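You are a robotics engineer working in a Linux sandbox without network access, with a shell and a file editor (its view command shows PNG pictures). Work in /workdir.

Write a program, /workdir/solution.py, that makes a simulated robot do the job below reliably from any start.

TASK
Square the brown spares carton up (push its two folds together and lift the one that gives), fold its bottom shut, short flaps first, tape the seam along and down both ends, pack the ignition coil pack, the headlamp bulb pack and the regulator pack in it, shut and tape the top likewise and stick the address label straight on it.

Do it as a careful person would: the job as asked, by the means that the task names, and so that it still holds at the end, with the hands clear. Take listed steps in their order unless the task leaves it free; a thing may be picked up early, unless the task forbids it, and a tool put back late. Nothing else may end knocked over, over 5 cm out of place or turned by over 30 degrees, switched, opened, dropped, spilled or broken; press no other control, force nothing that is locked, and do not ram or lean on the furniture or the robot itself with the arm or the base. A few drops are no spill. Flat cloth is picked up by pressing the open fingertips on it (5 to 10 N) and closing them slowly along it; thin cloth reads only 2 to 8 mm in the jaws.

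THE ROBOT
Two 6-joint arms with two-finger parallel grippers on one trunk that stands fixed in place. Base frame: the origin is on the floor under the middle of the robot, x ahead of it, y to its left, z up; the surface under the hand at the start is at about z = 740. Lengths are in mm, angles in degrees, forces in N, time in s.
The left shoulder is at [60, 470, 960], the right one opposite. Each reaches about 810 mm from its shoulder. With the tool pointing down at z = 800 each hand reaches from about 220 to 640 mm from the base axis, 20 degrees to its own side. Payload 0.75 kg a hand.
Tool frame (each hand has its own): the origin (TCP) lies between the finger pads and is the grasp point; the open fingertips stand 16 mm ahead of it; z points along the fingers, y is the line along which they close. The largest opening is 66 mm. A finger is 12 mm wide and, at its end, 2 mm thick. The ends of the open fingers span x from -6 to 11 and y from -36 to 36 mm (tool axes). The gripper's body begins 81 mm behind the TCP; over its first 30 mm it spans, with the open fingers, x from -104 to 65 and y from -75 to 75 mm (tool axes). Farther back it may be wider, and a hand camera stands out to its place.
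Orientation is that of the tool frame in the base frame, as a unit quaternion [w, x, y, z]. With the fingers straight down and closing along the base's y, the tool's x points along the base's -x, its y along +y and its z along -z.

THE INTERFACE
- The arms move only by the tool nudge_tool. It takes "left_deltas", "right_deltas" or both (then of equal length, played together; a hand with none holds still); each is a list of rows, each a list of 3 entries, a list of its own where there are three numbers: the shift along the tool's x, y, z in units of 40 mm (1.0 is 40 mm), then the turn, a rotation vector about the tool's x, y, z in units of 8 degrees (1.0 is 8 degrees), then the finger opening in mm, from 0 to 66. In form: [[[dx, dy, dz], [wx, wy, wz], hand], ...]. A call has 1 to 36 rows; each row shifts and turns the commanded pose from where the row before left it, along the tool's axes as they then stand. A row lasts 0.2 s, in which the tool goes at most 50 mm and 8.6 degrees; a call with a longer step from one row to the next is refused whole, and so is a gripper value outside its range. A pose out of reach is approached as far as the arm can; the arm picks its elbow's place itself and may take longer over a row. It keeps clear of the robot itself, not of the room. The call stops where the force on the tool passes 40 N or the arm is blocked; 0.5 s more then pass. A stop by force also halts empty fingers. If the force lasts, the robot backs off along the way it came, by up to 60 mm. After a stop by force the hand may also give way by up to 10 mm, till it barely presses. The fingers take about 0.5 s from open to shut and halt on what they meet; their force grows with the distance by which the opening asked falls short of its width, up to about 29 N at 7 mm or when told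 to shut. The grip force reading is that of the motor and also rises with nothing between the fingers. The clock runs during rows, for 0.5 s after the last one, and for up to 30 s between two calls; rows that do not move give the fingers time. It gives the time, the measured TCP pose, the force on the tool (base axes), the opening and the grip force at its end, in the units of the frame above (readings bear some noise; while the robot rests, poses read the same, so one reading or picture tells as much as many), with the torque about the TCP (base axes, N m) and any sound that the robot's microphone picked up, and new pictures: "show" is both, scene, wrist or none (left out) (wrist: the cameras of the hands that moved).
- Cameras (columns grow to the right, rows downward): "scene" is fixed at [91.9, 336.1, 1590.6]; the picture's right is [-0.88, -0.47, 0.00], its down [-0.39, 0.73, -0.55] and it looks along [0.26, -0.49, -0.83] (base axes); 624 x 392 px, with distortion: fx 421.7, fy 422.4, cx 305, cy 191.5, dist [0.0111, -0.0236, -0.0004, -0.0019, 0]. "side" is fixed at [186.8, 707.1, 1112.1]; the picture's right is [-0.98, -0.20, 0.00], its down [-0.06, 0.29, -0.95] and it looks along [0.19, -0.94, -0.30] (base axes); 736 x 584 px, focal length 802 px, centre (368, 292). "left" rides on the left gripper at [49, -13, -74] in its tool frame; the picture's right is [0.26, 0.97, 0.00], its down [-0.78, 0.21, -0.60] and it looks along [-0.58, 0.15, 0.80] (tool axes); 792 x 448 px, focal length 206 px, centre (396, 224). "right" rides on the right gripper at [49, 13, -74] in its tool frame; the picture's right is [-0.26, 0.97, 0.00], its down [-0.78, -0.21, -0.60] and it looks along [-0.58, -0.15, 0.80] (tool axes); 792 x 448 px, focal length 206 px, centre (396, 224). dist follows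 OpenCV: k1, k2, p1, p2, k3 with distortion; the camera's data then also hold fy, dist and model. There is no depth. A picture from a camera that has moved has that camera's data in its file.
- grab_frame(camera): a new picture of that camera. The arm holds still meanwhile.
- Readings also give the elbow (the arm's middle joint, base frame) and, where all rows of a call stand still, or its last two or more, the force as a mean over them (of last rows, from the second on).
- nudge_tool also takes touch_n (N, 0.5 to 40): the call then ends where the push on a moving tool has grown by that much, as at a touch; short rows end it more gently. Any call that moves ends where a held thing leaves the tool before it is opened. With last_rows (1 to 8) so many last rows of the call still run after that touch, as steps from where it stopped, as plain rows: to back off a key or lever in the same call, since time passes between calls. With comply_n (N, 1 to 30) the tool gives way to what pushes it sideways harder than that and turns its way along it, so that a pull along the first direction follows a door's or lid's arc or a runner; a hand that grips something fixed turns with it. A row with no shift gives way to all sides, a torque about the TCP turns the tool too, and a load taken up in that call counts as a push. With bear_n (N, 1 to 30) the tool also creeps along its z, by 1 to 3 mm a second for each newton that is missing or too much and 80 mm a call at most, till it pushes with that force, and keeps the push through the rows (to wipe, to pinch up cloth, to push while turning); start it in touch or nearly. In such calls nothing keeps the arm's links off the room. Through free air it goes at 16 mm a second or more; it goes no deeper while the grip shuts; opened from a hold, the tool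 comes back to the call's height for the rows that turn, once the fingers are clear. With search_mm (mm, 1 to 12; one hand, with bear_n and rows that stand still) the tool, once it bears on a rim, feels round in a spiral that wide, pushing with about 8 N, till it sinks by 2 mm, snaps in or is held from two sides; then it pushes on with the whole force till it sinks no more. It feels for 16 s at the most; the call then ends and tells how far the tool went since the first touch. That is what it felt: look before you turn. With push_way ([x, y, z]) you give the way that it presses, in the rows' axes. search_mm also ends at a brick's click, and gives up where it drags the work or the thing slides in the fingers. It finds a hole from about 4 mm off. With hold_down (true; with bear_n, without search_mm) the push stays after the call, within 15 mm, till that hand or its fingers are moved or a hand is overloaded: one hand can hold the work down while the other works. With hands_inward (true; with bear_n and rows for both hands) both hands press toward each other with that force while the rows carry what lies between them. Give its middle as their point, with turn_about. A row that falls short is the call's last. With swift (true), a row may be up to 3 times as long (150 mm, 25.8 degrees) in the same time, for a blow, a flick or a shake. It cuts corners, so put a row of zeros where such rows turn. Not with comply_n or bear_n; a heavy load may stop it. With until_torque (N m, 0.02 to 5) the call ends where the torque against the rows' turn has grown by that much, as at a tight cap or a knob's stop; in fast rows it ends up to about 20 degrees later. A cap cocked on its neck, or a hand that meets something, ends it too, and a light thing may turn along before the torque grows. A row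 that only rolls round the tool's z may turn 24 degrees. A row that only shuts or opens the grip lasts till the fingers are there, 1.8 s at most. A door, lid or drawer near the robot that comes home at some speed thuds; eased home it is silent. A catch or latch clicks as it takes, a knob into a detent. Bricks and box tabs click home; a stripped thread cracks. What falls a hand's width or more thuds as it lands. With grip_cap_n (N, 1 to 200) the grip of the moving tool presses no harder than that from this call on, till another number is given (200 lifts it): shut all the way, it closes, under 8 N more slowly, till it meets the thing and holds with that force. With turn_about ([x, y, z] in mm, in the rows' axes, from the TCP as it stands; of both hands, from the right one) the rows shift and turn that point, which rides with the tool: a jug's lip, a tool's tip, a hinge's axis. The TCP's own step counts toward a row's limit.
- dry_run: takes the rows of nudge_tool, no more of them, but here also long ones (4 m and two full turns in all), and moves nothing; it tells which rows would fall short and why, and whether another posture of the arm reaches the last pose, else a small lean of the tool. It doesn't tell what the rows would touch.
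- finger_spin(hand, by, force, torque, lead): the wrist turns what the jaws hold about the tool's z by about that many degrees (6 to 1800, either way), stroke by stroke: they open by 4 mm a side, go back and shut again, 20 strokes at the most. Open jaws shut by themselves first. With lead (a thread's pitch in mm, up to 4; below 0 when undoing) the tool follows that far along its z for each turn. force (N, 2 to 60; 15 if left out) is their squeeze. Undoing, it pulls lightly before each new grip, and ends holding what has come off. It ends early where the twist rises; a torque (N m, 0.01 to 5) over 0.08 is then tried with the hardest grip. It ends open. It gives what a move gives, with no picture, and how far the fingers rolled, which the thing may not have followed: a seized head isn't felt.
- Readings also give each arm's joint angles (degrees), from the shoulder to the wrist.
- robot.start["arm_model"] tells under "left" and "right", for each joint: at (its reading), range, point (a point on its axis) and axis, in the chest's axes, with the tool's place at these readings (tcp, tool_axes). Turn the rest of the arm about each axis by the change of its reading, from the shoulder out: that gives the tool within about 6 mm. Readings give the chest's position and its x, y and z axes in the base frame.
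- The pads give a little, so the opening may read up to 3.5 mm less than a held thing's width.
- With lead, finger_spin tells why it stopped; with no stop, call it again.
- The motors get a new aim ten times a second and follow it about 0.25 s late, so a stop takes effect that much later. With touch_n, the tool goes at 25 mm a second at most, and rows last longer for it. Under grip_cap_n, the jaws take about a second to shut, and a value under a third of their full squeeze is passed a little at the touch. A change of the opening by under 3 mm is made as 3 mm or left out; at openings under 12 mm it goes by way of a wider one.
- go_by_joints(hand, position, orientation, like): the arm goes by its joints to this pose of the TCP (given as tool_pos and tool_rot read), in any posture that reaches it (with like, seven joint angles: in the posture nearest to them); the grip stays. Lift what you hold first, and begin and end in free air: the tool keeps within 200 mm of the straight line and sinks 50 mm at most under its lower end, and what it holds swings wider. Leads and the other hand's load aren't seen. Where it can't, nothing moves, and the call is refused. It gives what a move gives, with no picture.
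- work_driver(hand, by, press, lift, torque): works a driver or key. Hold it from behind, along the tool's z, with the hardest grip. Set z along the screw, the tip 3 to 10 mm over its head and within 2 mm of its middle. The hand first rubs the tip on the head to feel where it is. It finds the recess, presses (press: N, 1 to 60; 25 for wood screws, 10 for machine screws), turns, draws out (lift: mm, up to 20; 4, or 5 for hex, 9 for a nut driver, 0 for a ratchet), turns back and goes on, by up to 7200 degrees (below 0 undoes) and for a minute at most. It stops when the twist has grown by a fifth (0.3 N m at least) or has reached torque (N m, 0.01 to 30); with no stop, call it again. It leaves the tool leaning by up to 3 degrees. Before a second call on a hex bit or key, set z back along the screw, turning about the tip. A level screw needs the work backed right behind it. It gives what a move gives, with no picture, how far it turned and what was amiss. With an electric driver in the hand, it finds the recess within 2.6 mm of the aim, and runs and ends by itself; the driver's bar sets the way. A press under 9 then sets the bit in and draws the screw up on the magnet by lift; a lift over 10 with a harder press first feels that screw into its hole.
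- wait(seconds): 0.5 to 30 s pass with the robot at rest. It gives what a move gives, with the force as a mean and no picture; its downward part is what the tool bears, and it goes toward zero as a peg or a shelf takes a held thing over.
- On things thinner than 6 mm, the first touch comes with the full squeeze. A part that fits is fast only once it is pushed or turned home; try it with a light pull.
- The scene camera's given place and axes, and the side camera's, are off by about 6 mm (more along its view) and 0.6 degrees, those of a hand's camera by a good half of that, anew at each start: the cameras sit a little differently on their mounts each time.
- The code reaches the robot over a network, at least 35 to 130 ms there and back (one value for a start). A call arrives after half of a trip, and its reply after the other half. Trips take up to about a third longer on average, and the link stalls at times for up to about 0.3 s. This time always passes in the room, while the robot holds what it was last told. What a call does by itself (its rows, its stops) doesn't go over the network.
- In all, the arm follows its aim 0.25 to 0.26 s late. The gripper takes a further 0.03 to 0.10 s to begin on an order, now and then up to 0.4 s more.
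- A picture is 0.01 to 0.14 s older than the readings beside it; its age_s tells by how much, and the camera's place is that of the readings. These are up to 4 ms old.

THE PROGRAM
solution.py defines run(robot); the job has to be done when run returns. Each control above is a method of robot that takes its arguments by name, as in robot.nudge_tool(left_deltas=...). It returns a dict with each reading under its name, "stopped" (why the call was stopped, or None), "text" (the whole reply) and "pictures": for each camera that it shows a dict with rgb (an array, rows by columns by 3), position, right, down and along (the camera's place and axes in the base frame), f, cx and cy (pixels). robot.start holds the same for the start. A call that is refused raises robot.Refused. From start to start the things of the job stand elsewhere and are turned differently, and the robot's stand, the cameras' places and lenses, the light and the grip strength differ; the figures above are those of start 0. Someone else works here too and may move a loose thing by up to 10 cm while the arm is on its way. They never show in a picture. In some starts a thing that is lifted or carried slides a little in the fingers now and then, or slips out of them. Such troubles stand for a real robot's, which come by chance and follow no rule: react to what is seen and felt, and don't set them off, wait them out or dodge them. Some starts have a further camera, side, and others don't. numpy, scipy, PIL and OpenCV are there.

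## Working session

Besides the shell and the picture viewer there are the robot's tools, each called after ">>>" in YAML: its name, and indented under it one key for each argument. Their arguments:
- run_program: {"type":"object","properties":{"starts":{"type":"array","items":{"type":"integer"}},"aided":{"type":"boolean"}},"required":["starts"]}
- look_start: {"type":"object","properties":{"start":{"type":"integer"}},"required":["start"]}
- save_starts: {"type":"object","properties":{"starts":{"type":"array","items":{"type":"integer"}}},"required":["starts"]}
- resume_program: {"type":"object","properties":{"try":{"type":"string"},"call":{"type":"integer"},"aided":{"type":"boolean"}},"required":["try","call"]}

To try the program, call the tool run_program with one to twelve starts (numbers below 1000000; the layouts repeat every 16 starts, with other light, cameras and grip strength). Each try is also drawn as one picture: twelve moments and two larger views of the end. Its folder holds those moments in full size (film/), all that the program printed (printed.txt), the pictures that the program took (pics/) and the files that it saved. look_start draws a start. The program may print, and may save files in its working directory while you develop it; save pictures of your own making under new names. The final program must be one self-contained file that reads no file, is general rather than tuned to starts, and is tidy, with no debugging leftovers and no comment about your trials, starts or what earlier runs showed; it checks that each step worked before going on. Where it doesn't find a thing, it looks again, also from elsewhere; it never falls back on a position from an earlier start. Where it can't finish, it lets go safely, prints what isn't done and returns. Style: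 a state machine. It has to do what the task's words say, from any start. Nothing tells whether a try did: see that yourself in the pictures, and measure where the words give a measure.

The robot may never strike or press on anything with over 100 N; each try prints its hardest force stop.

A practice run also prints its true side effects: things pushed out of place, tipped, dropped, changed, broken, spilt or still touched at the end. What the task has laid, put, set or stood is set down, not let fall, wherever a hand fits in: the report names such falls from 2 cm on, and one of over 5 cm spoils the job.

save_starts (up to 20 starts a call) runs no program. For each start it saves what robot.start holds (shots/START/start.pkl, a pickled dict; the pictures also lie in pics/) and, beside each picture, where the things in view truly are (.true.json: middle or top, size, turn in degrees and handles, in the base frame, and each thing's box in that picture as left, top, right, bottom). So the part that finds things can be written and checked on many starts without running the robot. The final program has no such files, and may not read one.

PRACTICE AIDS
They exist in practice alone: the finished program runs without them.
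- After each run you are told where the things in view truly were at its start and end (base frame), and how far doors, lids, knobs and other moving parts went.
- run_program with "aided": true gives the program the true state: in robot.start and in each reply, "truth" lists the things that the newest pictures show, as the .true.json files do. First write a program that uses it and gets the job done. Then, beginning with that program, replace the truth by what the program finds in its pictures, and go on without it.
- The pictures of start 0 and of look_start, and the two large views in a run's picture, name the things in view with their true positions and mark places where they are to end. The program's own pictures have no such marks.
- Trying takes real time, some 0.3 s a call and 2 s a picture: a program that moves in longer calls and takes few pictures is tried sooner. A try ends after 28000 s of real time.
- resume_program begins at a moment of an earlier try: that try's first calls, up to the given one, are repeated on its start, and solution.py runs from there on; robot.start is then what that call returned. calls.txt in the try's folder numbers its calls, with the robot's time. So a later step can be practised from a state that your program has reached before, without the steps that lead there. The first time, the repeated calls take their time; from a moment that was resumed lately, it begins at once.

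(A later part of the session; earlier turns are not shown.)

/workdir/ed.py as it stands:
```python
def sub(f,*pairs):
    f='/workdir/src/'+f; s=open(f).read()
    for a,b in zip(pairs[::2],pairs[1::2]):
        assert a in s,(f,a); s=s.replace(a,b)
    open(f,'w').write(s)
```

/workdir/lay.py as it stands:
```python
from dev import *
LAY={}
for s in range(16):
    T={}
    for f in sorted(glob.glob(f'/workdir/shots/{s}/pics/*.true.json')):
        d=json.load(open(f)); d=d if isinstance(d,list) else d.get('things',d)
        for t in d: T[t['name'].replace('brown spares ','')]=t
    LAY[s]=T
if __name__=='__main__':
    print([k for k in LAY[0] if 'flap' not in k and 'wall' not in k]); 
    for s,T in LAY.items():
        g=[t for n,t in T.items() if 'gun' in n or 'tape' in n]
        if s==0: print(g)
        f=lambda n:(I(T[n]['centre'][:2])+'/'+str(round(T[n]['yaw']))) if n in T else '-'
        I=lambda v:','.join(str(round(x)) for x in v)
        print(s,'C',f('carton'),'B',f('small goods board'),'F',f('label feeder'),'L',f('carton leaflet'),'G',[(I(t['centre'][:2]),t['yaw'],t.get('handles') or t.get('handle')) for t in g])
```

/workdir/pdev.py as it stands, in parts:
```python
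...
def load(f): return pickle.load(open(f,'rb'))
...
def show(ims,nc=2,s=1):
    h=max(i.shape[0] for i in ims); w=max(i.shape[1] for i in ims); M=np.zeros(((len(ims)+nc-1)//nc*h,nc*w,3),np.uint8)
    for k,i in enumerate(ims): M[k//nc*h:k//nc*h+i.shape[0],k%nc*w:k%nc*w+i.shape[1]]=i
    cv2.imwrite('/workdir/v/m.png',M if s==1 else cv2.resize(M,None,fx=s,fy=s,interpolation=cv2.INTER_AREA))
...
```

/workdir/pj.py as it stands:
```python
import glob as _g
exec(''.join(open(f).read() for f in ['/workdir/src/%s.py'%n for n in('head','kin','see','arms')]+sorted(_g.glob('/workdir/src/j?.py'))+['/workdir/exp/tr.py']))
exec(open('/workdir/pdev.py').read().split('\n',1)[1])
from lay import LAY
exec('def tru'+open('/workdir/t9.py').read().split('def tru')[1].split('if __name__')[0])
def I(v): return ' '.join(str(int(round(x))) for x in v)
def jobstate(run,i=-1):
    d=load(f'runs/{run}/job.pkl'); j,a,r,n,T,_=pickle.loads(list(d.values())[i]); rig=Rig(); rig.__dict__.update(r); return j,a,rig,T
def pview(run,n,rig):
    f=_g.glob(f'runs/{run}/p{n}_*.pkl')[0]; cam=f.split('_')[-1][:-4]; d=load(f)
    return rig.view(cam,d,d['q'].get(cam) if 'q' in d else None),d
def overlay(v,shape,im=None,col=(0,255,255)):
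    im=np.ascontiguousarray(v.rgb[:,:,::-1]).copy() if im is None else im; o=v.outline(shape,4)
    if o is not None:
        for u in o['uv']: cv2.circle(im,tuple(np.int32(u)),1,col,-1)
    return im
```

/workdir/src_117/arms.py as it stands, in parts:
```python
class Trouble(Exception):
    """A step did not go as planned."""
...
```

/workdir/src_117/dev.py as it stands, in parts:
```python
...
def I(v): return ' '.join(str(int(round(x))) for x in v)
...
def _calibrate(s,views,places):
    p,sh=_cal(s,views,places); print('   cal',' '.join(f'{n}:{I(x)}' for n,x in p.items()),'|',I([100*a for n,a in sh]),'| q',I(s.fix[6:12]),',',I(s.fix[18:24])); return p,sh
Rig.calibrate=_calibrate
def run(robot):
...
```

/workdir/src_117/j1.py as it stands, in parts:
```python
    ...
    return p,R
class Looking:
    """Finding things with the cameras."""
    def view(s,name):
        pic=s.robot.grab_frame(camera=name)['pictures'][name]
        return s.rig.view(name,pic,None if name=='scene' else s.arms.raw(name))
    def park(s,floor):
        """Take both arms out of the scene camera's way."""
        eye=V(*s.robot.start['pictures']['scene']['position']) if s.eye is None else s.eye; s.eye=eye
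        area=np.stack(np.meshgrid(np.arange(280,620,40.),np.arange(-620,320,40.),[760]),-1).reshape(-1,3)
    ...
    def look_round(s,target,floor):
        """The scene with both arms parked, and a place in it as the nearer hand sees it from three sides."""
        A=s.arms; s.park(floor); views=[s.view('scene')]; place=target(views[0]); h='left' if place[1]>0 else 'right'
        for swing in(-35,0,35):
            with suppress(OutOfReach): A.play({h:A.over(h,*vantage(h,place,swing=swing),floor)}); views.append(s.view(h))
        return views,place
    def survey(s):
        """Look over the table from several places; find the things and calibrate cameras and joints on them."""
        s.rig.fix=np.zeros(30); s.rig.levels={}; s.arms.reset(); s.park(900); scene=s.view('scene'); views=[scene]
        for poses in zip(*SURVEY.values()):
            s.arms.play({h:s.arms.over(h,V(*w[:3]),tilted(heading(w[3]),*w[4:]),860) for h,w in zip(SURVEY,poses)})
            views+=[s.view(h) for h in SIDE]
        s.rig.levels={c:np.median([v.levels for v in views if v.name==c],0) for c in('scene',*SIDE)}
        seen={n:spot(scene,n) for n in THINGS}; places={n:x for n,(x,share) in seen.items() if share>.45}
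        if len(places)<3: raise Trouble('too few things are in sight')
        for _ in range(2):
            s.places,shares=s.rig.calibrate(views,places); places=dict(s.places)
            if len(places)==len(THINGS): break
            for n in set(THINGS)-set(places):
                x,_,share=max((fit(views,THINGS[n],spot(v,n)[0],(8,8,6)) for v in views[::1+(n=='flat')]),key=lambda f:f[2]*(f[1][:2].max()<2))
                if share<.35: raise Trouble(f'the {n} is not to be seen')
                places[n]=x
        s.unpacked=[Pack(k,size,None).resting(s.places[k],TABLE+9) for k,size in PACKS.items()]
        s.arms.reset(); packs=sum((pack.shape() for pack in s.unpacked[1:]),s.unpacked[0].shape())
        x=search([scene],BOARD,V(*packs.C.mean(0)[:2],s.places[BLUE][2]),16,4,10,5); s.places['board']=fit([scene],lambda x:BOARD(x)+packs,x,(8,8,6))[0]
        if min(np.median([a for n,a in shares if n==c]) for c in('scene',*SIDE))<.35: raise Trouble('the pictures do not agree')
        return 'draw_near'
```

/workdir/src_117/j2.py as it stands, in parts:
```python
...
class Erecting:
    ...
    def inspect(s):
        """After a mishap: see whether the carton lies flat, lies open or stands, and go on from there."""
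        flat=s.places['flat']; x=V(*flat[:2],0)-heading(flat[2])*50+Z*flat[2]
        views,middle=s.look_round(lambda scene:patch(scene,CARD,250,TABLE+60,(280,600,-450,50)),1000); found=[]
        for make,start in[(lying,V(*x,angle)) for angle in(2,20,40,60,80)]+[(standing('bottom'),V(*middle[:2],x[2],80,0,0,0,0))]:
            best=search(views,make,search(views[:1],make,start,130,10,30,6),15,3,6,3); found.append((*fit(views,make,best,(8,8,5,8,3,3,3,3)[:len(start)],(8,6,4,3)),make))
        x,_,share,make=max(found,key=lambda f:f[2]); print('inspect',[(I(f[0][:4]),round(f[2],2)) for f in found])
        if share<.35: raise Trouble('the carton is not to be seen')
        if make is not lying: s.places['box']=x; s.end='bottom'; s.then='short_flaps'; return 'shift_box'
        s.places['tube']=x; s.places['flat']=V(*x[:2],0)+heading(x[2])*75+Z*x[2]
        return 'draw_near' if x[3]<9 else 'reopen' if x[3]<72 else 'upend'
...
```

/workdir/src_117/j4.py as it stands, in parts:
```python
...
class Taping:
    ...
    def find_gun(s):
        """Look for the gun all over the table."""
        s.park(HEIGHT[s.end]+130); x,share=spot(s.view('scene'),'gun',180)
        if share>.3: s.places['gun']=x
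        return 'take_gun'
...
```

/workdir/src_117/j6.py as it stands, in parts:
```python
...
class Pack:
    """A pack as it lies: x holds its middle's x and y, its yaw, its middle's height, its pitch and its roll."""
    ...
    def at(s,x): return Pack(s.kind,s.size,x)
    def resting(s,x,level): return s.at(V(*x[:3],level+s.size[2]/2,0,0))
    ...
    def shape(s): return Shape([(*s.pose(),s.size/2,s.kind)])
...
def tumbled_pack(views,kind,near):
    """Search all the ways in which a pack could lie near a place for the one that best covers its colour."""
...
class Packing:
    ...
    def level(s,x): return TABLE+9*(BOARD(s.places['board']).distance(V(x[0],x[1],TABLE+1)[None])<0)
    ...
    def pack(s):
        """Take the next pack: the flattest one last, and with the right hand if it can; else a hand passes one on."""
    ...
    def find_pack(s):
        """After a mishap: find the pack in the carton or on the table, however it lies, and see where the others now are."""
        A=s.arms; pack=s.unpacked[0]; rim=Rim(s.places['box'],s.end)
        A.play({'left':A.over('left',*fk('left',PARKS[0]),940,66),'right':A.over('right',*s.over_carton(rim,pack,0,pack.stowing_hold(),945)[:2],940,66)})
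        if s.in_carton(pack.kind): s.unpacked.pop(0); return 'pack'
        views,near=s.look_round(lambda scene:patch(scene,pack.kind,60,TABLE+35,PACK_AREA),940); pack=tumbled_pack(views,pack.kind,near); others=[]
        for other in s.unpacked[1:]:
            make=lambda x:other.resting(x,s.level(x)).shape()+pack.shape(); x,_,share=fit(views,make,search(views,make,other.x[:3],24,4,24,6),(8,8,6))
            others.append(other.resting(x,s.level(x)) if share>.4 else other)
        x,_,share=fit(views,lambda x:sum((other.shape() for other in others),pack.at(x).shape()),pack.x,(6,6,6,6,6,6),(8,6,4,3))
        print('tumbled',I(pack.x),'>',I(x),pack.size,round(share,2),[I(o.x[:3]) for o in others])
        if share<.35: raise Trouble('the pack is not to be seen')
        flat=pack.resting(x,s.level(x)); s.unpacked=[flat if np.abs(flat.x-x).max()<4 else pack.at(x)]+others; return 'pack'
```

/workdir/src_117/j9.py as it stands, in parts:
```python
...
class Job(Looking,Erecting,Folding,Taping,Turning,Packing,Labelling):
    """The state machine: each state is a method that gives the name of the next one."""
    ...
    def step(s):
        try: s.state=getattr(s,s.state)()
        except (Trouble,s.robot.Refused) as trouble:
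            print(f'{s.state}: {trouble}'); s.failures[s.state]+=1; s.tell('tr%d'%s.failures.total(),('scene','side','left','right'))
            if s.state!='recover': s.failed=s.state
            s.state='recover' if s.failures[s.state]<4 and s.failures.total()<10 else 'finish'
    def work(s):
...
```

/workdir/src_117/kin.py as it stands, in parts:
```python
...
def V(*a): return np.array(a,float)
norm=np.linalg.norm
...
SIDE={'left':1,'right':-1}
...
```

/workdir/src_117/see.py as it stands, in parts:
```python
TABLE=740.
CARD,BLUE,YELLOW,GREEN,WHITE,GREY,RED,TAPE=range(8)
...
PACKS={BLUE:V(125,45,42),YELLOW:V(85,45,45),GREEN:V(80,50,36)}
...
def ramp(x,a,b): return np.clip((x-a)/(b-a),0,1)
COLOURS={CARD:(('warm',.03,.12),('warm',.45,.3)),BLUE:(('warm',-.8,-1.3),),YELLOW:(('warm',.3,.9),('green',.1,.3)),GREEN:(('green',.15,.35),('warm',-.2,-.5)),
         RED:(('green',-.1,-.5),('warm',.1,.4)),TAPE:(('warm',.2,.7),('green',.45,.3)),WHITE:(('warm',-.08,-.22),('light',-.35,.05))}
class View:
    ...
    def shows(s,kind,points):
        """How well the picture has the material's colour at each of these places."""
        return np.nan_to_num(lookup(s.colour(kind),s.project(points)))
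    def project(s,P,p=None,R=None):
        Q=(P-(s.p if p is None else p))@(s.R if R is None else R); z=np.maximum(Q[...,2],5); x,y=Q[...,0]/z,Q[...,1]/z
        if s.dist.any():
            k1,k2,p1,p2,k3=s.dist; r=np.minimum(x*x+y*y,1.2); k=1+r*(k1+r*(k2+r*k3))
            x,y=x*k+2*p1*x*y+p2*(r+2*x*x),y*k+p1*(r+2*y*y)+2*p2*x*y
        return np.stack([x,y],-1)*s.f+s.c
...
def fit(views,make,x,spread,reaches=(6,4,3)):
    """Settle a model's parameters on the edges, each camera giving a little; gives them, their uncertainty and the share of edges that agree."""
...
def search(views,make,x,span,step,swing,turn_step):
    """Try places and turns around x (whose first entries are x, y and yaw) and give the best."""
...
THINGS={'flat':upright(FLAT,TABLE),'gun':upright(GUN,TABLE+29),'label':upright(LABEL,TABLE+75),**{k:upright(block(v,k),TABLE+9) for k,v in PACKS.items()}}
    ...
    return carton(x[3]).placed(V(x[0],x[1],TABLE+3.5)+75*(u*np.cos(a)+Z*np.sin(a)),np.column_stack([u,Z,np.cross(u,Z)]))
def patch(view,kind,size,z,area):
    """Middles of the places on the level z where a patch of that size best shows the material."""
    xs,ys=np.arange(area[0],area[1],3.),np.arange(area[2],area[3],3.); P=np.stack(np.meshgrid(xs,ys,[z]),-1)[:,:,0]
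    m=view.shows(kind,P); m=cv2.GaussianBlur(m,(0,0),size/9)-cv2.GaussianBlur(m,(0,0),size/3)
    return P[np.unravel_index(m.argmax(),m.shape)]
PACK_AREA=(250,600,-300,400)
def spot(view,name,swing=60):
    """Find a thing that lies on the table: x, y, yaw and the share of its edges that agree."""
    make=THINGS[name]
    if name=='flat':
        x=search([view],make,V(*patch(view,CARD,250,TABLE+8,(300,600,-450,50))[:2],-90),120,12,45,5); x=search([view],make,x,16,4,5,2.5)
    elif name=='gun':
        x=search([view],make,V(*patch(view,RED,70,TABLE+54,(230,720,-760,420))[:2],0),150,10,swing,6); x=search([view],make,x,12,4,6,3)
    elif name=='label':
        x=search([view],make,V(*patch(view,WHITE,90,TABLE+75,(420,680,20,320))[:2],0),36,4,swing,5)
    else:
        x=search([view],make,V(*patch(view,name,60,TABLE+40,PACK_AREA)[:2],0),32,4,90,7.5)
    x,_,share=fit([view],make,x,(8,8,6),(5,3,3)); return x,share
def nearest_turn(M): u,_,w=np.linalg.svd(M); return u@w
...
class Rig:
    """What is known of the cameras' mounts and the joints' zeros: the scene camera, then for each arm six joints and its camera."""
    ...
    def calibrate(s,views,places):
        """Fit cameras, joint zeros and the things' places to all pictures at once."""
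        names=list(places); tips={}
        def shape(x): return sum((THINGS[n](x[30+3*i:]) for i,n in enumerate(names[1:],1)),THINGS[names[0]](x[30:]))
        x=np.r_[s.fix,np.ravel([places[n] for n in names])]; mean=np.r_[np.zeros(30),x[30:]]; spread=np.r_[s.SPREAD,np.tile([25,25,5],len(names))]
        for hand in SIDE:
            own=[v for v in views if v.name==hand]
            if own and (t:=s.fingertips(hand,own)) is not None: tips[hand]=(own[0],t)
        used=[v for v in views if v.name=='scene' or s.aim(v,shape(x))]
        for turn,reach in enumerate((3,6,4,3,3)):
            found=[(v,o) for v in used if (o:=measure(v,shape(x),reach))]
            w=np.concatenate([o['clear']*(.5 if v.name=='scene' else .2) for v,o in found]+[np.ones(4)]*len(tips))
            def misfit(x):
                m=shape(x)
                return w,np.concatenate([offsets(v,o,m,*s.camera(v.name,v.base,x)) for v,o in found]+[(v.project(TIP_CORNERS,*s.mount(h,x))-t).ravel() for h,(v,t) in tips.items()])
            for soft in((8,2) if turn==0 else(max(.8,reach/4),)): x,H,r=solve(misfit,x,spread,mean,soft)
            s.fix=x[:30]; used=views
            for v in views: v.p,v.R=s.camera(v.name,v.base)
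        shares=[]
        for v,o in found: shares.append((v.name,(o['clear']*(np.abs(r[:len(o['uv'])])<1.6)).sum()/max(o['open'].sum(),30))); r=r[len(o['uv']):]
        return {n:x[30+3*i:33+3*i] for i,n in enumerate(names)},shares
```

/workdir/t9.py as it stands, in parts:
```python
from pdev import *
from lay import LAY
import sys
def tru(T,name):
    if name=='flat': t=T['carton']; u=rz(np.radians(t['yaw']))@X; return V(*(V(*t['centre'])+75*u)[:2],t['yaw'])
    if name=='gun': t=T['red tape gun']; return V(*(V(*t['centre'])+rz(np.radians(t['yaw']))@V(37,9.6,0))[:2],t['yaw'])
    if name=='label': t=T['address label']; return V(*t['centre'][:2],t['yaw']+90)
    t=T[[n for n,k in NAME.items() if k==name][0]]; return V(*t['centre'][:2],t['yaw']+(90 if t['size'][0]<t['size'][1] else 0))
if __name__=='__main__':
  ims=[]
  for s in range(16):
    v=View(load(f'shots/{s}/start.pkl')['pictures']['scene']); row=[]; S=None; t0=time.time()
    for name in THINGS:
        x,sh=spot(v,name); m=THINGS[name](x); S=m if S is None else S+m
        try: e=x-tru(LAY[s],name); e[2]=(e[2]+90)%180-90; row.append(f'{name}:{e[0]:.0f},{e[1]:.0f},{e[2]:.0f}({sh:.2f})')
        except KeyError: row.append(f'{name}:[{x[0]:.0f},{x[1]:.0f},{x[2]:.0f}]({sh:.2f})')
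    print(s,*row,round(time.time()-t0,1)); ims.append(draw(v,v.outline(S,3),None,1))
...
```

```bash
cd /workdir && python3 - <<'E'
from ed import sub
sub('see.py',"GREEN:(('green',.15,.35),('warm',-.2,-.5)),","GREEN:(('green',.15,.35),('warm',-.2,-.5),('warm',-1.7,-1.3)),",
"def patch(view,kind,size,z,area):","def patch(views,kind,size,z,area):",
"m=view.shows(kind,P); m=","m=sum(view.shows(kind,P) for view in views); m=",
"PACK_AREA=(250,600,-300,400)","PACK_AREA=(265,600,-300,400)",
"def spot(view,name,swing=60):","def spot(views,name,swing=60):",
"""x=search([view],make,V(*patch(view,CARD,250,TABLE+8,(300,600,-450,50))[:2],-90),120,12,45,5); x=search([view],make,x,16,4,5,2.5)""","""x=search(views,make,V(*patch(views,CARD,250,TABLE+8,(300,600,-450,50))[:2],-90),120,12,45,5); x=search(views,make,x,16,4,5,2.5)""",
"""x=search([view],make,V(*patch(view,RED,70,TABLE+54,(230,720,-760,420))[:2],0),150,10,swing,6); x=search([view],make,x,12,4,6,3)""","""x=search(views,make,V(*patch(views,RED,70,TABLE+54,(230,720,-760,420))[:2],0),150,10,swing,6); x=search(views,make,x,12,4,6,3)""",
"x=search([view],make,V(*patch(view,WHITE","x=search(views,make,V(*patch(views,WHITE",
"x=search([view],make,V(*patch(view,name,60","x=search(views,make,V(*patch(views,name,60",
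"x,_,share=fit([view],make,x,(8,8,6),(5,3,3)); return x,share","x,_,share=fit(views,make,x,(8,8,6),(5,3,3)); return x,share",
"            s.fix=x[:30]; used=views\n","            s.fix=x[:30]; used=views if len(used)>.75*len(views) else used\n",
"""        shares=[]
        for v,o in found: shares.append((v.name,(o['clear']*(np.abs(r[:len(o['uv'])])<1.6)).sum()/max(o['open'].sum(),30))); r=r[len(o['uv']):]
        return {n:x[30+3*i:33+3*i] for i,n in enumerate(names)},shares""",
"""        shares=dict.fromkeys(views,0)
        for v,o in found: shares[v]=(o['clear']*(np.abs(r[:len(o['uv'])])<1.6)).sum()/max(o['open'].sum(),30); r=r[len(o['uv']):]
        return {n:x[30+3*i:33+3*i] for i,n in enumerate(names)},shares""")
sub('j2.py',"patch(scene,CARD","patch([scene],CARD")
sub('j4.py',"spot(s.view('scene'),","spot([s.view('scene')],")
sub('j6.py',"patch(scene,pack.kind","patch([scene],pack.kind")
sub('dev.py',"I([100*a for n,a in sh])","I([100*a for a in sh.values()])")
t=open('src/j1.py').read(); a=t.index("        s.rig.levels={c:np.median"); b=t.index("        s.unpacked=[Pack")
t=t[:a]+"""        s.rig.levels={c:np.median([v.levels for v in views if v.name==c],0) for c in('scene',*SIDE)}; s.places=chart(s.rig,views)
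"""+t[b:]
t=t.replace("""        if min(np.median([a for n,a in shares if n==c]) for c in('scene',*SIDE))<.35: raise Trouble('the pictures do not agree')\n""","")
t=t.replace("class Looking:",'''def chart(rig,views):
    """Find the things in the first view and calibrate on them, till all views bear out every one."""
    places={n:x for n in THINGS for x,share in[spot(views[:1],n)] if share>.45}
    if len(places)<3: raise Trouble('too few things are in sight')
    for _ in range(5):
        places,shares=rig.calibrate(views,places)
        if min(np.median([a for v,a in shares.items() if v.name==c]) for c in('scene',*SIDE))<.42: continue
        seen={n:spot(views,n) for n in THINGS if n in PACKS or n not in places}
        print('   seen',{n:(I(x),round(float(a),2)) for n,(x,a) in seen.items()})
        changed={n:x for n,(x,share) in seen.items() if share>.35 and (n not in places or norm(x[:2]-places[n][:2])>5 and share>fit(views,THINGS[n],places[n],(8,8,6))[2])}
        if not changed and len(places)==len(THINGS): return places
        places.update(changed)
    raise Trouble('the pictures do not agree')
class Looking:''')
open('src/j1.py','w').write(t)
E
cat > s4.py <<'E'
from pj import *
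import sys,re
from multiprocessing import Pool
_cal=Rig.calibrate
def one(run):
    fs=sorted(glob.glob(f'runs/{run}/p*_*.pkl'),key=lambda f:int(re.search(r'/p(\d+)_',f)[1]))[SK:SK+11]; rig=Rig(); log=[]
    views=[pview(run,int(re.search(r'/p(\d+)_',f)[1]),rig)[0] for f in fs]; t0=time.time()
    def cal(s,v,p):
        p,sh=_cal(s,v,p); log.append(I([100*a for a in sh.values()])); return p,sh
    Rig.calibrate=cal; global print; pr=print; print=lambda *a:log.append(' '.join(f'{n}:{s}' for n,(x,s) in a[1].items()))
    try:
        P=chart(rig,views); L=LAY[int(run.split('start')[1])%16]; E={}
        for n,x in P.items():
            try: e=x-tru(L,n); e[2]=(e[2]+90)%180-90; E[n]=I(e)
            except KeyError: pass
        out=', '.join(E.values())
    except Trouble as t: out='TROUBLE '+str(t)
    print=pr; return f"{run} {time.time()-t0:.0f}s {out} || "+' | '.join(log)
SK=int(sys.argv[1])
with Pool(2) as p:
    for l in p.imap(one,sys.argv[2:]): print(l,flush=True)
E
export OMP_NUM_THREADS=1 OPENBLAS_NUM_THREADS=1; python3 s4.py 0 $(cd runs; ls -d 112_start*)
```

```text
112_start32 19s 1 -1 0, -2 0 0, -1 -1 0, -1 -1 0, -1 -1 0 || 87 78 65 81 61 0 0 60 0 88 0 | 86 75 61 83 58 55 61 62 53 89 67
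112_start33 25s 7 1 1, 4 2 0, 4 1 1, 5 1 1, 4 1 1 || 80 47 84 83 71 62 72 54 65 87 77 | 80 58 85 88 76 67 70 58 65 84 79
112_start34 13s -2 0 0, -4 2 0, -3 1 0, -2 0 0, -3 0 0 || 89 73 83 83 72 63 70 60 68 82 79
112_start35 20s 5 2 0, 2 2 0, 2 1 1, 2 1 0, 2 1 0 || 85 67 71 82 0 68 0 60 0 83 0 | 84 68 71 82 62 69 63 63 51 83 72
112_start36 22s 3 8 0, 0 10 0, -1 10 0, 1 9 1, 1 9 0 || 87 58 72 0 69 0 65 0 67 65 0 | 85 56 72 66 67 55 64 36 61 65 70
112_start37 22s -2 -4 0, 0 -3 0, 1 -2 -1, 0 -1 -1, 0 -2 0 || 86 0 75 84 0 66 0 56 0 71 0 | 86 59 76 82 72 64 68 56 60 69 63
112_start38 13s -2 -5 1, -4 -3 0, -4 -4 0, -4 -4 0, -4 -4 0 || 76 63 76 87 62 60 56 51 65 77 73
112_start39 13s -7 -1 1, -8 0 0, -7 -4 0, -7 -2 1, -8 -2 1 || 81 60 78 74 70 76 63 52 64 79 72
112_start40 23s 4 4 0, 0 5 1, -1 1 1, 1 1 1, 0 2 1 || 76 66 78 74 71 47 61 71 49 74 54 | 78 79 80 92 72 60 58 69 49 86 56
112_start41 13s 8 1 1, 11 2 1, 5 3 1, 5 1 0, 6 0 0, 6 1 0 || 86 58 68 74 71 47 64 58 44 79 69
112_start42 13s 2 -5 0, 1 -3 0, 2 -3 -1, 2 -2 -1, 1 -3 0 || 86 63 67 84 70 66 47 79 55 88 70
112_start43 21s 8 1 0, 5 1 0, 4 1 0, 4 0 0, 5 0 0 || 88 79 66 91 58 65 54 65 56 86 58 | 88 75 75 87 51 59 53 64 55 84 50
   seen {1: ('331 197 0', 0.73), 2: ('286 89 90', 0.77), 3: ('377 90 90', 0.65)}
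   seen {1: ('403 219 -2', 0.61), 2: ('342 113 88', 0.86), 3: ('432 109 88', 0.71)}
   seen {1: ('396 325 -14', 0.45), 2: ('300 238 77', 0.65), 3: ('389 217 76', 0.71)}
   seen {1: ('365 244 0', 0.4), 2: ('283 137 -90', 0.83), 3: ('373 137 -90', 0.67)}
   seen {1: ('370 238 -6', 0.48), 2: ('289 139 84', 0.84), 3: ('378 129 84', 0.69)}
   seen {1: ('370 238 -6', 0.49), 2: ('288 139 84', 0.84), 3: ('378 129 84', 0.7)}
   seen {1: ('374 108 15', 0.76), 2: ('358 -8 -76', 0.76), 3: ('445 14 -76', 0.73)}
   seen {1: ('401 283 7', 0.52), 2: ('343 168 -84', 0.87), 3: ('433 179 -84', 0.69)}
   seen {1: ('405 282 7', 0.47), 2: ('344 166 -83', 0.87), 3: ('433 177 -83', 0.69)}
   seen {1: ('384 249 1', 0.75), 2: ('338 141 -90', 0.87), 3: ('429 141 90', 0.67)}
   seen {1: ('399 258 -7', 0.64), 2: ('342 157 83', 0.79), 3: ('431 147 83', 0.61)}
   seen {1: ('333 194 83', 0.81), 2: ('434 136 -7', 0.75), 3: ('446 226 -7', 0.79)}
   seen {1: ('426 212 -7', 0.45), 2: ('339 115 82', 0.83), 3: ('428 103 82', 0.6)}
   seen {'gun': ('444 -575 18', 0.59), 1: ('370 221 -3', 0.44), 2: ('290 117 87', 0.87), 3: ('380 112 87', 0.71)}
   seen {1: ('368 221 -3', 0.44), 2: ('290 117 -93', 0.87), 3: ('380 112 87', 0.71)}
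```

```bash
cd /workdir && python3 - <<'E'
from ed import sub
sub('see.py',"PACK_AREA)[:2],0),32,4,90,7.5)","PACK_AREA)[:2],0),52,4,90,7.5)")
sub('j1.py',"    for _ in range(5):\n        places,shares","    for least in(.45,.45,.42,.38,.35):\n        places,shares","for c in('scene',*SIDE))<.42: continue","for c in('scene',*SIDE))<least: continue")
E
export OMP_NUM_THREADS=1 OPENBLAS_NUM_THREADS=1; sed -i "s/    Rig.calibrate=cal; global print; pr=print; print=lambda \*a:log/    Rig.calibrate=cal; pr=print; chart.__globals__['print']=lambda *a:log/; s/    print=pr; return/    return/" s4.py; python3 s4.py 0 $(cd runs; ls -d 104_start* 102_start* 101_start[03-7] 112_start3[36]) 2>&1 | cut -c1-210; python3 s4.py 11 112_start37; python3 s4.py 22 112_start37
```

```text
101_start0 21s 1 -1 0, -2 0 0, -2 -1 0, -1 -1 0, -1 -1 0 || 85 77 67 85 0 0 0 64 0 88 0 | 83 76 63 85 58 53 58 63 54 90 57 | 1:0.76 2:0.77 3:0.68
101_start3 14s 4 2 0, 0 2 0, 1 1 1, 1 1 0, 1 1 0 || 83 63 75 81 65 67 65 53 63 82 75 | 1:0.71 2:0.87 3:0.65
101_start4 14s 3 8 0, 1 8 0, 1 8 0, 2 8 1, 2 8 0 || 78 73 61 69 62 62 64 31 58 72 70 | 1:0.55 2:0.71 3:0.75
101_start5 15s -2 -2 -1, 1 -4 -1, 2 -1 -1, 0 0 -1, 1 -2 -1 || 79 45 79 76 72 65 67 52 62 74 62 | 1:0.69 2:0.79 3:0.65
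101_start6 14s -4 -3 1, -6 -2 0, -5 -3 1, -5 -3 0, -5 -2 0 || 85 66 77 84 64 61 56 54 64 82 75 | 1:0.65 2:0.84 3:0.69
101_start7 15s -3 1 -1, -3 0 -1, -4 -1 0, -4 1 0, -3 1 0 || 80 55 75 82 75 81 66 57 69 82 66 | 1:0.86 2:0.8 3:0.82
102_start11 12s 8 0 1, 5 0 0, 4 0 0, 4 0 0, 5 -1 0 || 82 74 69 80 56 51 46 62 59 77 55 | 1:0.67 2:0.84 3:0.65
102_start12 25s -4 0 0, -6 1 0, -5 0 1, -5 0 1, -5 -1 0 || 83 54 79 60 55 52 59 56 59 69 73 | 1:0.66 2:0.81 3:0.63 | 86 68 78 73 57 61 59 64 60 79 76 | 1:0.66 2:0.81 3:0.64
102_start13 14s -2 3 1, -3 4 0, -3 2 1, -1 1 1, -2 2 1 || 89 59 50 70 63 57 70 56 51 76 47 | 1:0.65 2:0.71 3:0.58
102_start14 14s 0 1 0, 0 0 0, -2 1 0, -3 2 0, -3 1 0 || 79 51 63 83 69 68 65 53 61 81 79 | 1:0.73 2:0.83 3:0.64
102_start15 14s -2 1 1, -6 2 1, -6 0 0, -5 0 0, -5 0 0 || 91 56 56 83 65 68 58 60 45 71 64 | 1:0.63 2:0.74 3:0.69
102_start19 22s 4 4 0, 0 4 0, 1 2 1, 1 2 0, 1 3 1 || 86 61 75 84 0 66 69 61 0 79 0 | 85 62 74 85 68 66 65 59 60 79 76 | 1:0.71 2:0.81 3:0.67
102_start2 14s -2 1 0, -5 2 0, -3 0 0, -3 0 0, -3 1 -1 || 82 79 81 83 74 65 70 64 65 84 78 | 1:0.75 2:0.82 3:0.73
102_start9 13s 6 2 1, 9 3 1, 2 3 1, 3 1 0, 4 0 1, 4 1 0 || 89 65 62 83 72 65 56 62 52 84 66 | 1:0.72 2:0.81 3:0.59
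104_start12 23s -4 0 0, -5 0 0, -5 0 1, -5 0 1, -5 0 0 || 86 58 78 63 59 55 61 67 59 72 71 | 1:0.67 2:0.8 3:0.63 | 86 70 79 75 58 64 62 68 61 80 72 | 1:0.66 2:0.81 3:0.64
104_start14 13s 1 1 0, 2 -1 0, -1 1 0, -1 1 0, -1 1 0 || 79 44 60 82 69 71 65 56 61 80 77 | 1:0.73 2:0.87 3:0.67
104_start20 14s 4 5 0, 1 8 0, 2 8 0, 3 8 0, 2 8 0 || 83 75 67 72 63 64 59 38 56 67 67 | 1:0.57 2:0.69 3:0.73
104_start21 14s -2 -4 0, 0 -3 0, 2 -2 -1, 1 -1 -1, 1 -2 -1 || 82 62 75 88 70 69 65 58 65 80 66 | 1:0.68 2:0.84 3:0.66
104_start22 13s -2 -4 1, -3 -2 0, -3 -2 0, -4 -2 0, -3 -2 0 || 85 70 81 89 70 61 62 53 65 83 80 | 1:0.7 2:0.91 3:0.76
104_start23 14s -5 0 0, -7 -1 0, -7 -3 0, -6 -1 1, -7 -1 0 || 81 55 68 80 69 75 56 62 56 80 77 | 1:0.81 2:0.73 3:0.73
104_start24 32s 4 3 0, 1 4 1, 0 1 1, 1 1 1, 0 2 1 || 79 58 77 91 63 0 0 68 0 79 36 | 78 74 76 91 74 57 58 71 54 79 55 | 1:0.71 2:0.85 3:0.71 | 80 77 77 91 76 61 59 72 52 86 52 | 1:0.71 2:0.85 3:0.71
104_start26 15s 1 -5 0, 0 -5 0, 0 -3 -1, -1 -2 -1, -1 -4 -1 || 83 54 57 78 66 63 48 66 39 80 59 | 1:0.73 2:0.75 3:0.74
112_start33 26s 7 1 1, 4 2 0, 4 1 1, 5 1 1, 4 1 1 || 80 47 84 83 71 62 72 54 65 87 77 | 1:0.7 2:0.87 3:0.69 | 80 58 85 88 76 67 70 58 65 84 79 | 1:0.69 2:0.87 3:0.69
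112_start36 22s 3 8 0, 0 10 0, -1 10 0, 1 9 1, 1 9 0 || 87 58 72 0 69 0 65 0 67 65 0 | 85 56 72 66 67 55 64 36 61 65 70 | 1:0.75 2:0.65 3:0.71
112_start37 24s -2 -4 0, 0 -4 0, 2 -3 -1, 1 -1 -1, 1 -3 -1 || 85 58 0 76 0 66 0 58 0 70 0 | 86 59 78 79 72 67 60 57 61 67 53 | 1:0.64 2:0.79 3:0.63
112_start37 25s -2 -4 0, 1 -3 0, 2 -2 -1, 1 0 -1, 1 -2 -1 || 86 59 80 82 0 64 0 57 0 70 0 | 86 58 80 83 72 65 61 55 65 68 52 | 1:0.65 2:0.79 3:0.62
```

```bash
cd /workdir; grep -n -A60 "== pack" runs/112_start43/log.txt | grep -v "^.*   U" | cut -c1-170 | sed -n 1,75p; ls runs/112_start43 | grep -E "^p3[0-9][0-9]|^tr" | tr '\n' ' '
```

```text
60:== pack call 216 t=460 real=691
61-relay left 9 341 223 177 770 0 0 [15.  0. 20.] 430 10 240 761 0 0
62-   found 219 [341.0, 223.3, 176.9] [1.  1.1] 0.82
63-  STOP 226 stopped in row 5 (left hand): the held thing left the tool; the commanded pose is now the measured one
64-pack: what was held has left the fingers
65-== recover call 226 t=476 real=710
66-== find_pack call 229 t=481 real=714
67-   inside 0.0
68-tumbled 359 204 6 772 -2 3 > 358 205 6 772 -1 -4 [125.  42.  45.] 0.8 ['292 117 87', '382 112 -93']
69:== pack call 238 t=502 real=736
70-relay left 10 358 205 186 772 0 0 [15.  0. 20.] 430 10 240 762 0 0
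71-   found 243 [357.7, 205.3, 185.7] [1.1 1.1] 0.56
72-   held 251 [16.5  1.6 20.2] 0.67
73:== pack call 254 t=529 real=767
74-   found 257 [425.3, 7.7, 420.9] [1.2 1.4] 0.51
75-== stow call 263 t=542 real=780
76-   held 265 [20.3 14.7 10.8] 0.55
77-   found 268 [383.2, -181.8, -46.1, 93.2, 1.1, -0.3, -2.6, 1.6] [1.1 1.2] 0.54
78-   inside 0.117
79:== pack call 276 t=560 real=809
80-   found 280 [291.4, 119.9, 87.1] [1.1 1.1] 0.74
81-== stow call 286 t=571 real=820
82-   held 288 [16.9 -0.8  8.7] 0.55
83-   found 291 [382.3, -181.7, -45.5, 93.2, -0.5, 1.0, -2.6, 1.1] [1.1 1.2] 0.51
84-   inside 0.072
85:== pack call 299 t=591 real=851
86-relay left 15 382 112 -93 767 0 0 [15.  0. 20.] 350 90 60 767 0 0
87-   found 303 [380.6, 112.1, -92.9] [1.1 1.1] 0.92
88-   held 311 [14.8 -1.3 20. ] 0.8
89:== pack call 314 t=616 real=883
90-   found 317 [348.5, 93.1, 61.2] [1.1 1.1] 0.74
91-  STOP 323 stopped in row 4 (right hand): the held thing left the tool; the commanded pose is now the measured one
92-pack: what was held has left the fingers
93-== recover call 323 t=630 real=897
94-== find_pack call 326 t=635 real=900
95-   inside 0.0
96-tumbled 344 90 61 773 0 32 > 345 89 60 770 1 27 [80. 36. 50.] 0.68 []
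97:== pack call 335 t=652 real=918
98-   found 339 [346.5, 84.6, 60.2, 784.5, -4.3, 24.2] [1.2 1.1] 0.48
99-pack: the pack is not in the fingers
100-== recover call 344 t=668 real=932
101-== find_pack call 347 t=673 real=936
102-   inside 0.0
103-tumbled 343 91 62 773 -2 32 > 345 89 60 770 1 27 [80. 36. 50.] 0.68 []
104:== pack call 356 t=690 real=954
105-   found 360 [347.8, 86.8, 61.3, 782.6, 0.4, 24.0] [1.1 1.1] 0.5
106-pack: the pack is not in the fingers
107-== finish call 365 t=706 real=968
108-Not done: packing, folding the top, taping the top, sticking the label on straight
109-== end call 369 t=718 real=978
p300_right.pkl p302_scene.pkl p303_left.pkl p311_left.pkl p316_scene.pkl p317_right.pkl p328_right.pkl p330_scene.pkl p332_left.pkl p334_left.pkl p336_left.pkl p338_scene.pkl p339_right.pkl p349_right.pkl p351_scene.pkl p353_left.pkl p355_left.pkl p357_left.pkl p359_scene.pkl p360_right.pkl 
```

```bash
cd /workdir && cat > s5.py <<'E'
from pj import *
run='112_start43'; j,a,rig,T=jobstate(run); views=[pview(run,n,rig)[0] for n in(330,332,334,336,339)]
A=Pack(GREEN,V(80,36,50),V(345,89,60,770,1,27)); ims=[]
for size in(PACKS[GREEN],PACKS[GREEN][[0,2,1]]):
    P=Pack(GREEN,size,None); make=lambda x:P.resting(x,749).shape()
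    x=search(views[:4],make,V(345,89,60),24,4,24,6); x,_,sh=fit(views[:4],make,x,(8,8,6)); print(size,I(x),sh)
    if size[2]==36: B=P.resting(x,749)
for v in views:
    im=overlay(v,B.shape(),overlay(v,A.shape(),col=(0,0,255))); u=v.project(A.x[[0,1,3]]).astype(int); k=30 if v.name=='scene' else 70
    a,b=max(0,u[0]-k),max(0,u[1]-k); raw=v.rgb[:,:,::-1]
    ims+=[cv2.resize(np.ascontiguousarray(i[b:b+2*k,a:a+2*k]),(280,280),interpolation=cv2.INTER_CUBIC) for i in(raw,im)]
show(ims[::2]+ims[1::2],5)
E
python3 s5.py
```

```text
[80. 50. 36.] 348 87 62 0.8192219540499479
[80. 36. 50.] 342 90 61 0.525881004775012
```

View /workdir/v/m.png

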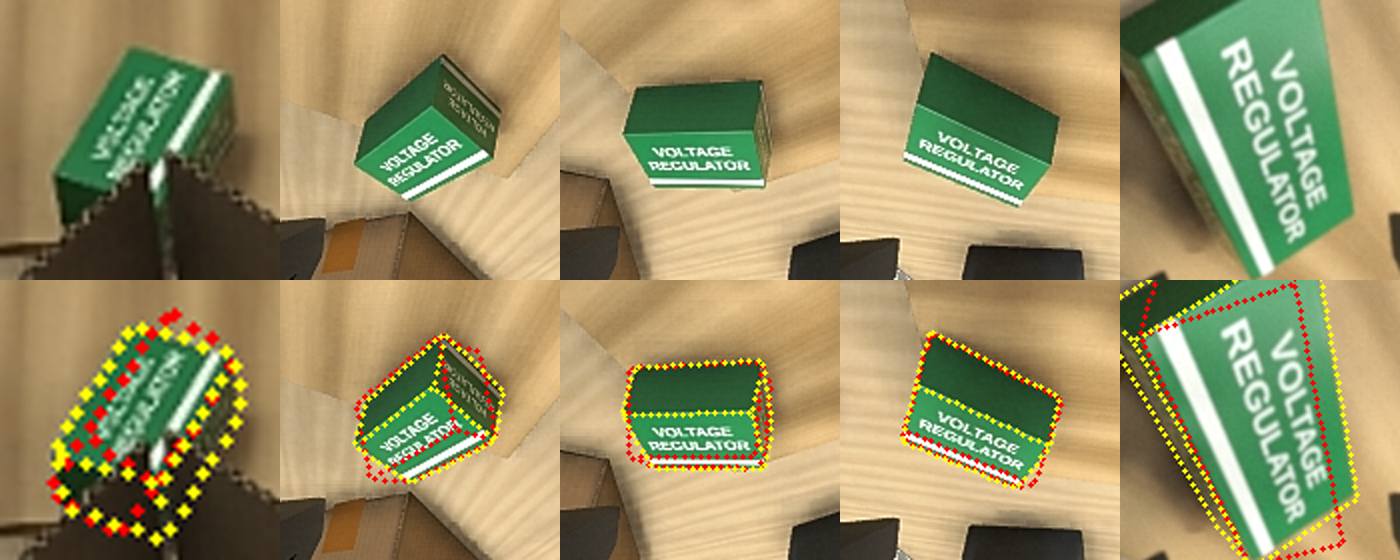

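```bash
cd /workdir && python3 - <<'E'
from ed import sub
t=open('src/j6.py').read(); a=t.index("        views,near=s.look_round(lambda scene:patch([scene],pack.kind")
t=t[:a]+'''        views,near=s.look_round(lambda scene:patch([scene],pack.kind,60,TABLE+35,PACK_AREA),940); s.unpacked=s.sort_out(views,tumbled_pack(views,pack.kind,near)); return 'pack'
    def sort_out(s,views,pack):
        """The packs that are left, beginning with the fallen one, which lies flat unless it clearly leans."""
        def flat(pack,x,beside):
            alone=lambda x:pack.resting(x,s.level(x)).shape()
            x,_,share=fit(views,lambda x:sum((other.shape() for other in beside),alone(x)),search(views,alone,x[:3],24,4,24,6),(8,8,6)); return share,pack.resting(x,s.level(x))
        others=[seen if share>.4 else other for other in s.unpacked[1:] for share,seen in[flat(other,other.x,[pack])]]
        x,_,share=fit(views,lambda x:sum((other.shape() for other in others),pack.at(x).shape()),pack.x,(6,6,6,6,6,6),(8,6,4,3))
        found=[(share-.08/len(s.unpacked),pack.at(x))]+[flat(Pack(pack.kind,size,None),x,others) for size in(pack.size,pack.size[[0,2,1]])]
        print('tumbled',I(pack.x),*[f'| {I(p.x)} {p.size[1]} {a:.2f}' for a,p in found],[I(o.x[:3]) for o in others])
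        share,pack=max(found,key=lambda f:f[0])
        if share<.3: raise Trouble('the pack is not to be seen')
        return [pack]+others
'''
open('src/j6.py','w').write(t)
sub('j9.py',"s.failures[s.state]<4 and s.failures.total()<10","s.failures[s.state]<6 and s.failures.total()<16")
E
grep -H -B3 tumbled runs/10[3-9]*/log.txt runs/11*/log.txt | grep -E "find_pack|tumbled" | cut -c1-170
```

```text
runs/104_start14/log.txt-== find_pack call 352 t=442 real=591
runs/104_start14/log.txt:tumbled 380 250 0 772 1 5 > 380 250 0 772 -1 -1 [125.  45.  42.] 0.84 ['336 140 -90', '426 140 -90']
runs/108_start14/log.txt-== find_pack call 304 t=406 real=23
runs/108_start14/log.txt:tumbled 368 201 5 772 -3 9 > 367 204 5 772 -1 -2 [125.  45.  42.] 0.66 ['334 142 -90', '425 139 -88']
runs/108_start14/log.txt-== find_pack call 336 t=458 real=67
runs/108_start14/log.txt:tumbled 373 165 48 813 5 6 > 373 164 53 812 4 1 [125.  42.  45.] 0.6 ['334 142 -90', '423 139 -90']
runs/108_start14/log.txt-== find_pack call 383 t=522 real=127
runs/108_start14/log.txt:tumbled 411 13 -7 762 0 0 > 409 12 -6 761 -1 -3 [125.  45.  42.] 0.61 ['337 143 -114', '426 140 -90']
runs/112_start33/log.txt-== find_pack call 467 t=938 real=1299
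runs/112_start33/log.txt:tumbled 201 35 -70 769 20 -27 > 203 37 -72 765 18 -27 [80. 36. 50.] 0.06 []
runs/112_start33/log.txt-== find_pack call 480 t=962 real=1323
runs/112_start33/log.txt:tumbled 200 34 -77 772 11 -36 > 198 35 -82 768 11 -37 [80. 36. 50.] 0.07 []
runs/112_start33/log.txt-== find_pack call 493 t=987 real=1348
runs/112_start33/log.txt:tumbled 200 34 -69 769 14 -28 > 201 35 -72 768 15 -27 [80. 36. 50.] 0.04 []
runs/112_start33/log.txt-== find_pack call 506 t=1011 real=1373
runs/112_start33/log.txt:tumbled 200 34 -73 763 34 -27 > 204 34 -75 763 35 -27 [80. 36. 50.] 0.03 []
runs/112_start43/log.txt-== find_pack call 229 t=481 real=714
runs/112_start43/log.txt:tumbled 359 204 6 772 -2 3 > 358 205 6 772 -1 -4 [125.  42.  45.] 0.8 ['292 117 87', '382 112 -93']
runs/112_start43/log.txt-== find_pack call 326 t=635 real=900
runs/112_start43/log.txt:tumbled 344 90 61 773 0 32 > 345 89 60 770 1 27 [80. 36. 50.] 0.68 []
runs/112_start43/log.txt-== find_pack call 347 t=673 real=936
runs/112_start43/log.txt:tumbled 343 91 62 773 -2 32 > 345 89 60 770 1 27 [80. 36. 50.] 0.68 []
```

```bash
cd /workdir && cat > s6.py <<'E'
from pj import *
import re
for run,call in(('104_start14',352),('108_start14',304),('108_start14',336),('108_start14',383),('112_start43',229),('112_start43',326)):
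    d=load(f'runs/{run}/job.pkl'); st=[pickle.loads(v) for v in d.values()]; j,a,r,n,T,_=[x for x in st if x[3]==call][-1]
    rig=Rig(); rig.__dict__.update(r); job=Job.__new__(Job); job.__dict__.update(j); job.unpacked=[Pack(*k) for k in job.unpacked]
    ns=sorted((int(re.search(r'/p(\d+)_',f)[1]),f) for f in glob.glob(f'runs/{run}/p*_*.pkl')); ns=[(k,f) for k,f in ns if k>call]
    i=[f.endswith('scene.pkl') for k,f in ns].index(True); views=[pview(run,k,rig)[0] for k,f in ns[i:i+4]]; kind=job.unpacked[0].kind
    near=patch(views[:1],kind,60,TABLE+35,PACK_AREA); out=job.sort_out(views,tumbled_pack(views,kind,near)); print(run,call,'=>',I(out[0].x),out[0].size)
E
python3 s6.py
```

```text
tumbled 380 250 0 772 1 5 | 380 250 0 772 -1 -1 45.0 0.81 | 380 249 0 770 0 0 45.0 0.83 | 379 251 0 772 0 0 42.0 0.75 ['336 140 -90', '426 140 -90']
104_start14 352 => 380 249 0 770 0 0 [125.  45.  42.]
tumbled 368 201 5 772 -3 9 | 367 204 5 772 -1 -2 45.0 0.76 | 368 203 5 770 0 0 45.0 0.76 | 366 204 5 772 0 0 42.0 0.66 ['330 128 -89', '425 139 -88']
108_start14 304 => 367 204 5 772 -1 -2 [125.  45.  42.]
tumbled 373 165 48 813 5 6 | 372 163 53 811 4 1 42.0 0.76 | 393 135 55 772 0 0 42.0 0.40 | 398 136 56 770 0 0 45.0 0.40 ['327 124 -85', '423 139 -90']
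108_start14 336 => 372 163 53 811 4 1 [125.  42.  45.]
tumbled 411 13 -7 762 0 0 | 410 13 -6 763 -1 -2 45.0 0.78 | 410 13 -7 761 0 0 45.0 0.80 | 410 14 -6 762 0 0 42.0 0.71 ['326 123 -87', '426 140 -90']
108_start14 383 => 410 13 -7 761 0 0 [125.  45.  42.]
tumbled 359 204 6 772 -2 3 | 358 205 6 772 -1 -4 42.0 0.77 | 358 205 5 772 0 0 42.0 0.70 | 359 203 5 770 0 0 45.0 0.81 ['292 117 87', '382 112 -93']
112_start43 229 => 359 203 5 770 0 0 [125.  45.  42.]
tumbled 343 90 60 773 1 34 | 345 89 60 770 1 27 36.0 0.59 | 342 90 61 774 0 0 36.0 0.52 | 348 87 62 767 0 0 50.0 0.82 []
112_start43 326 => 348 87 62 767 0 0 [80. 50. 36.]
```

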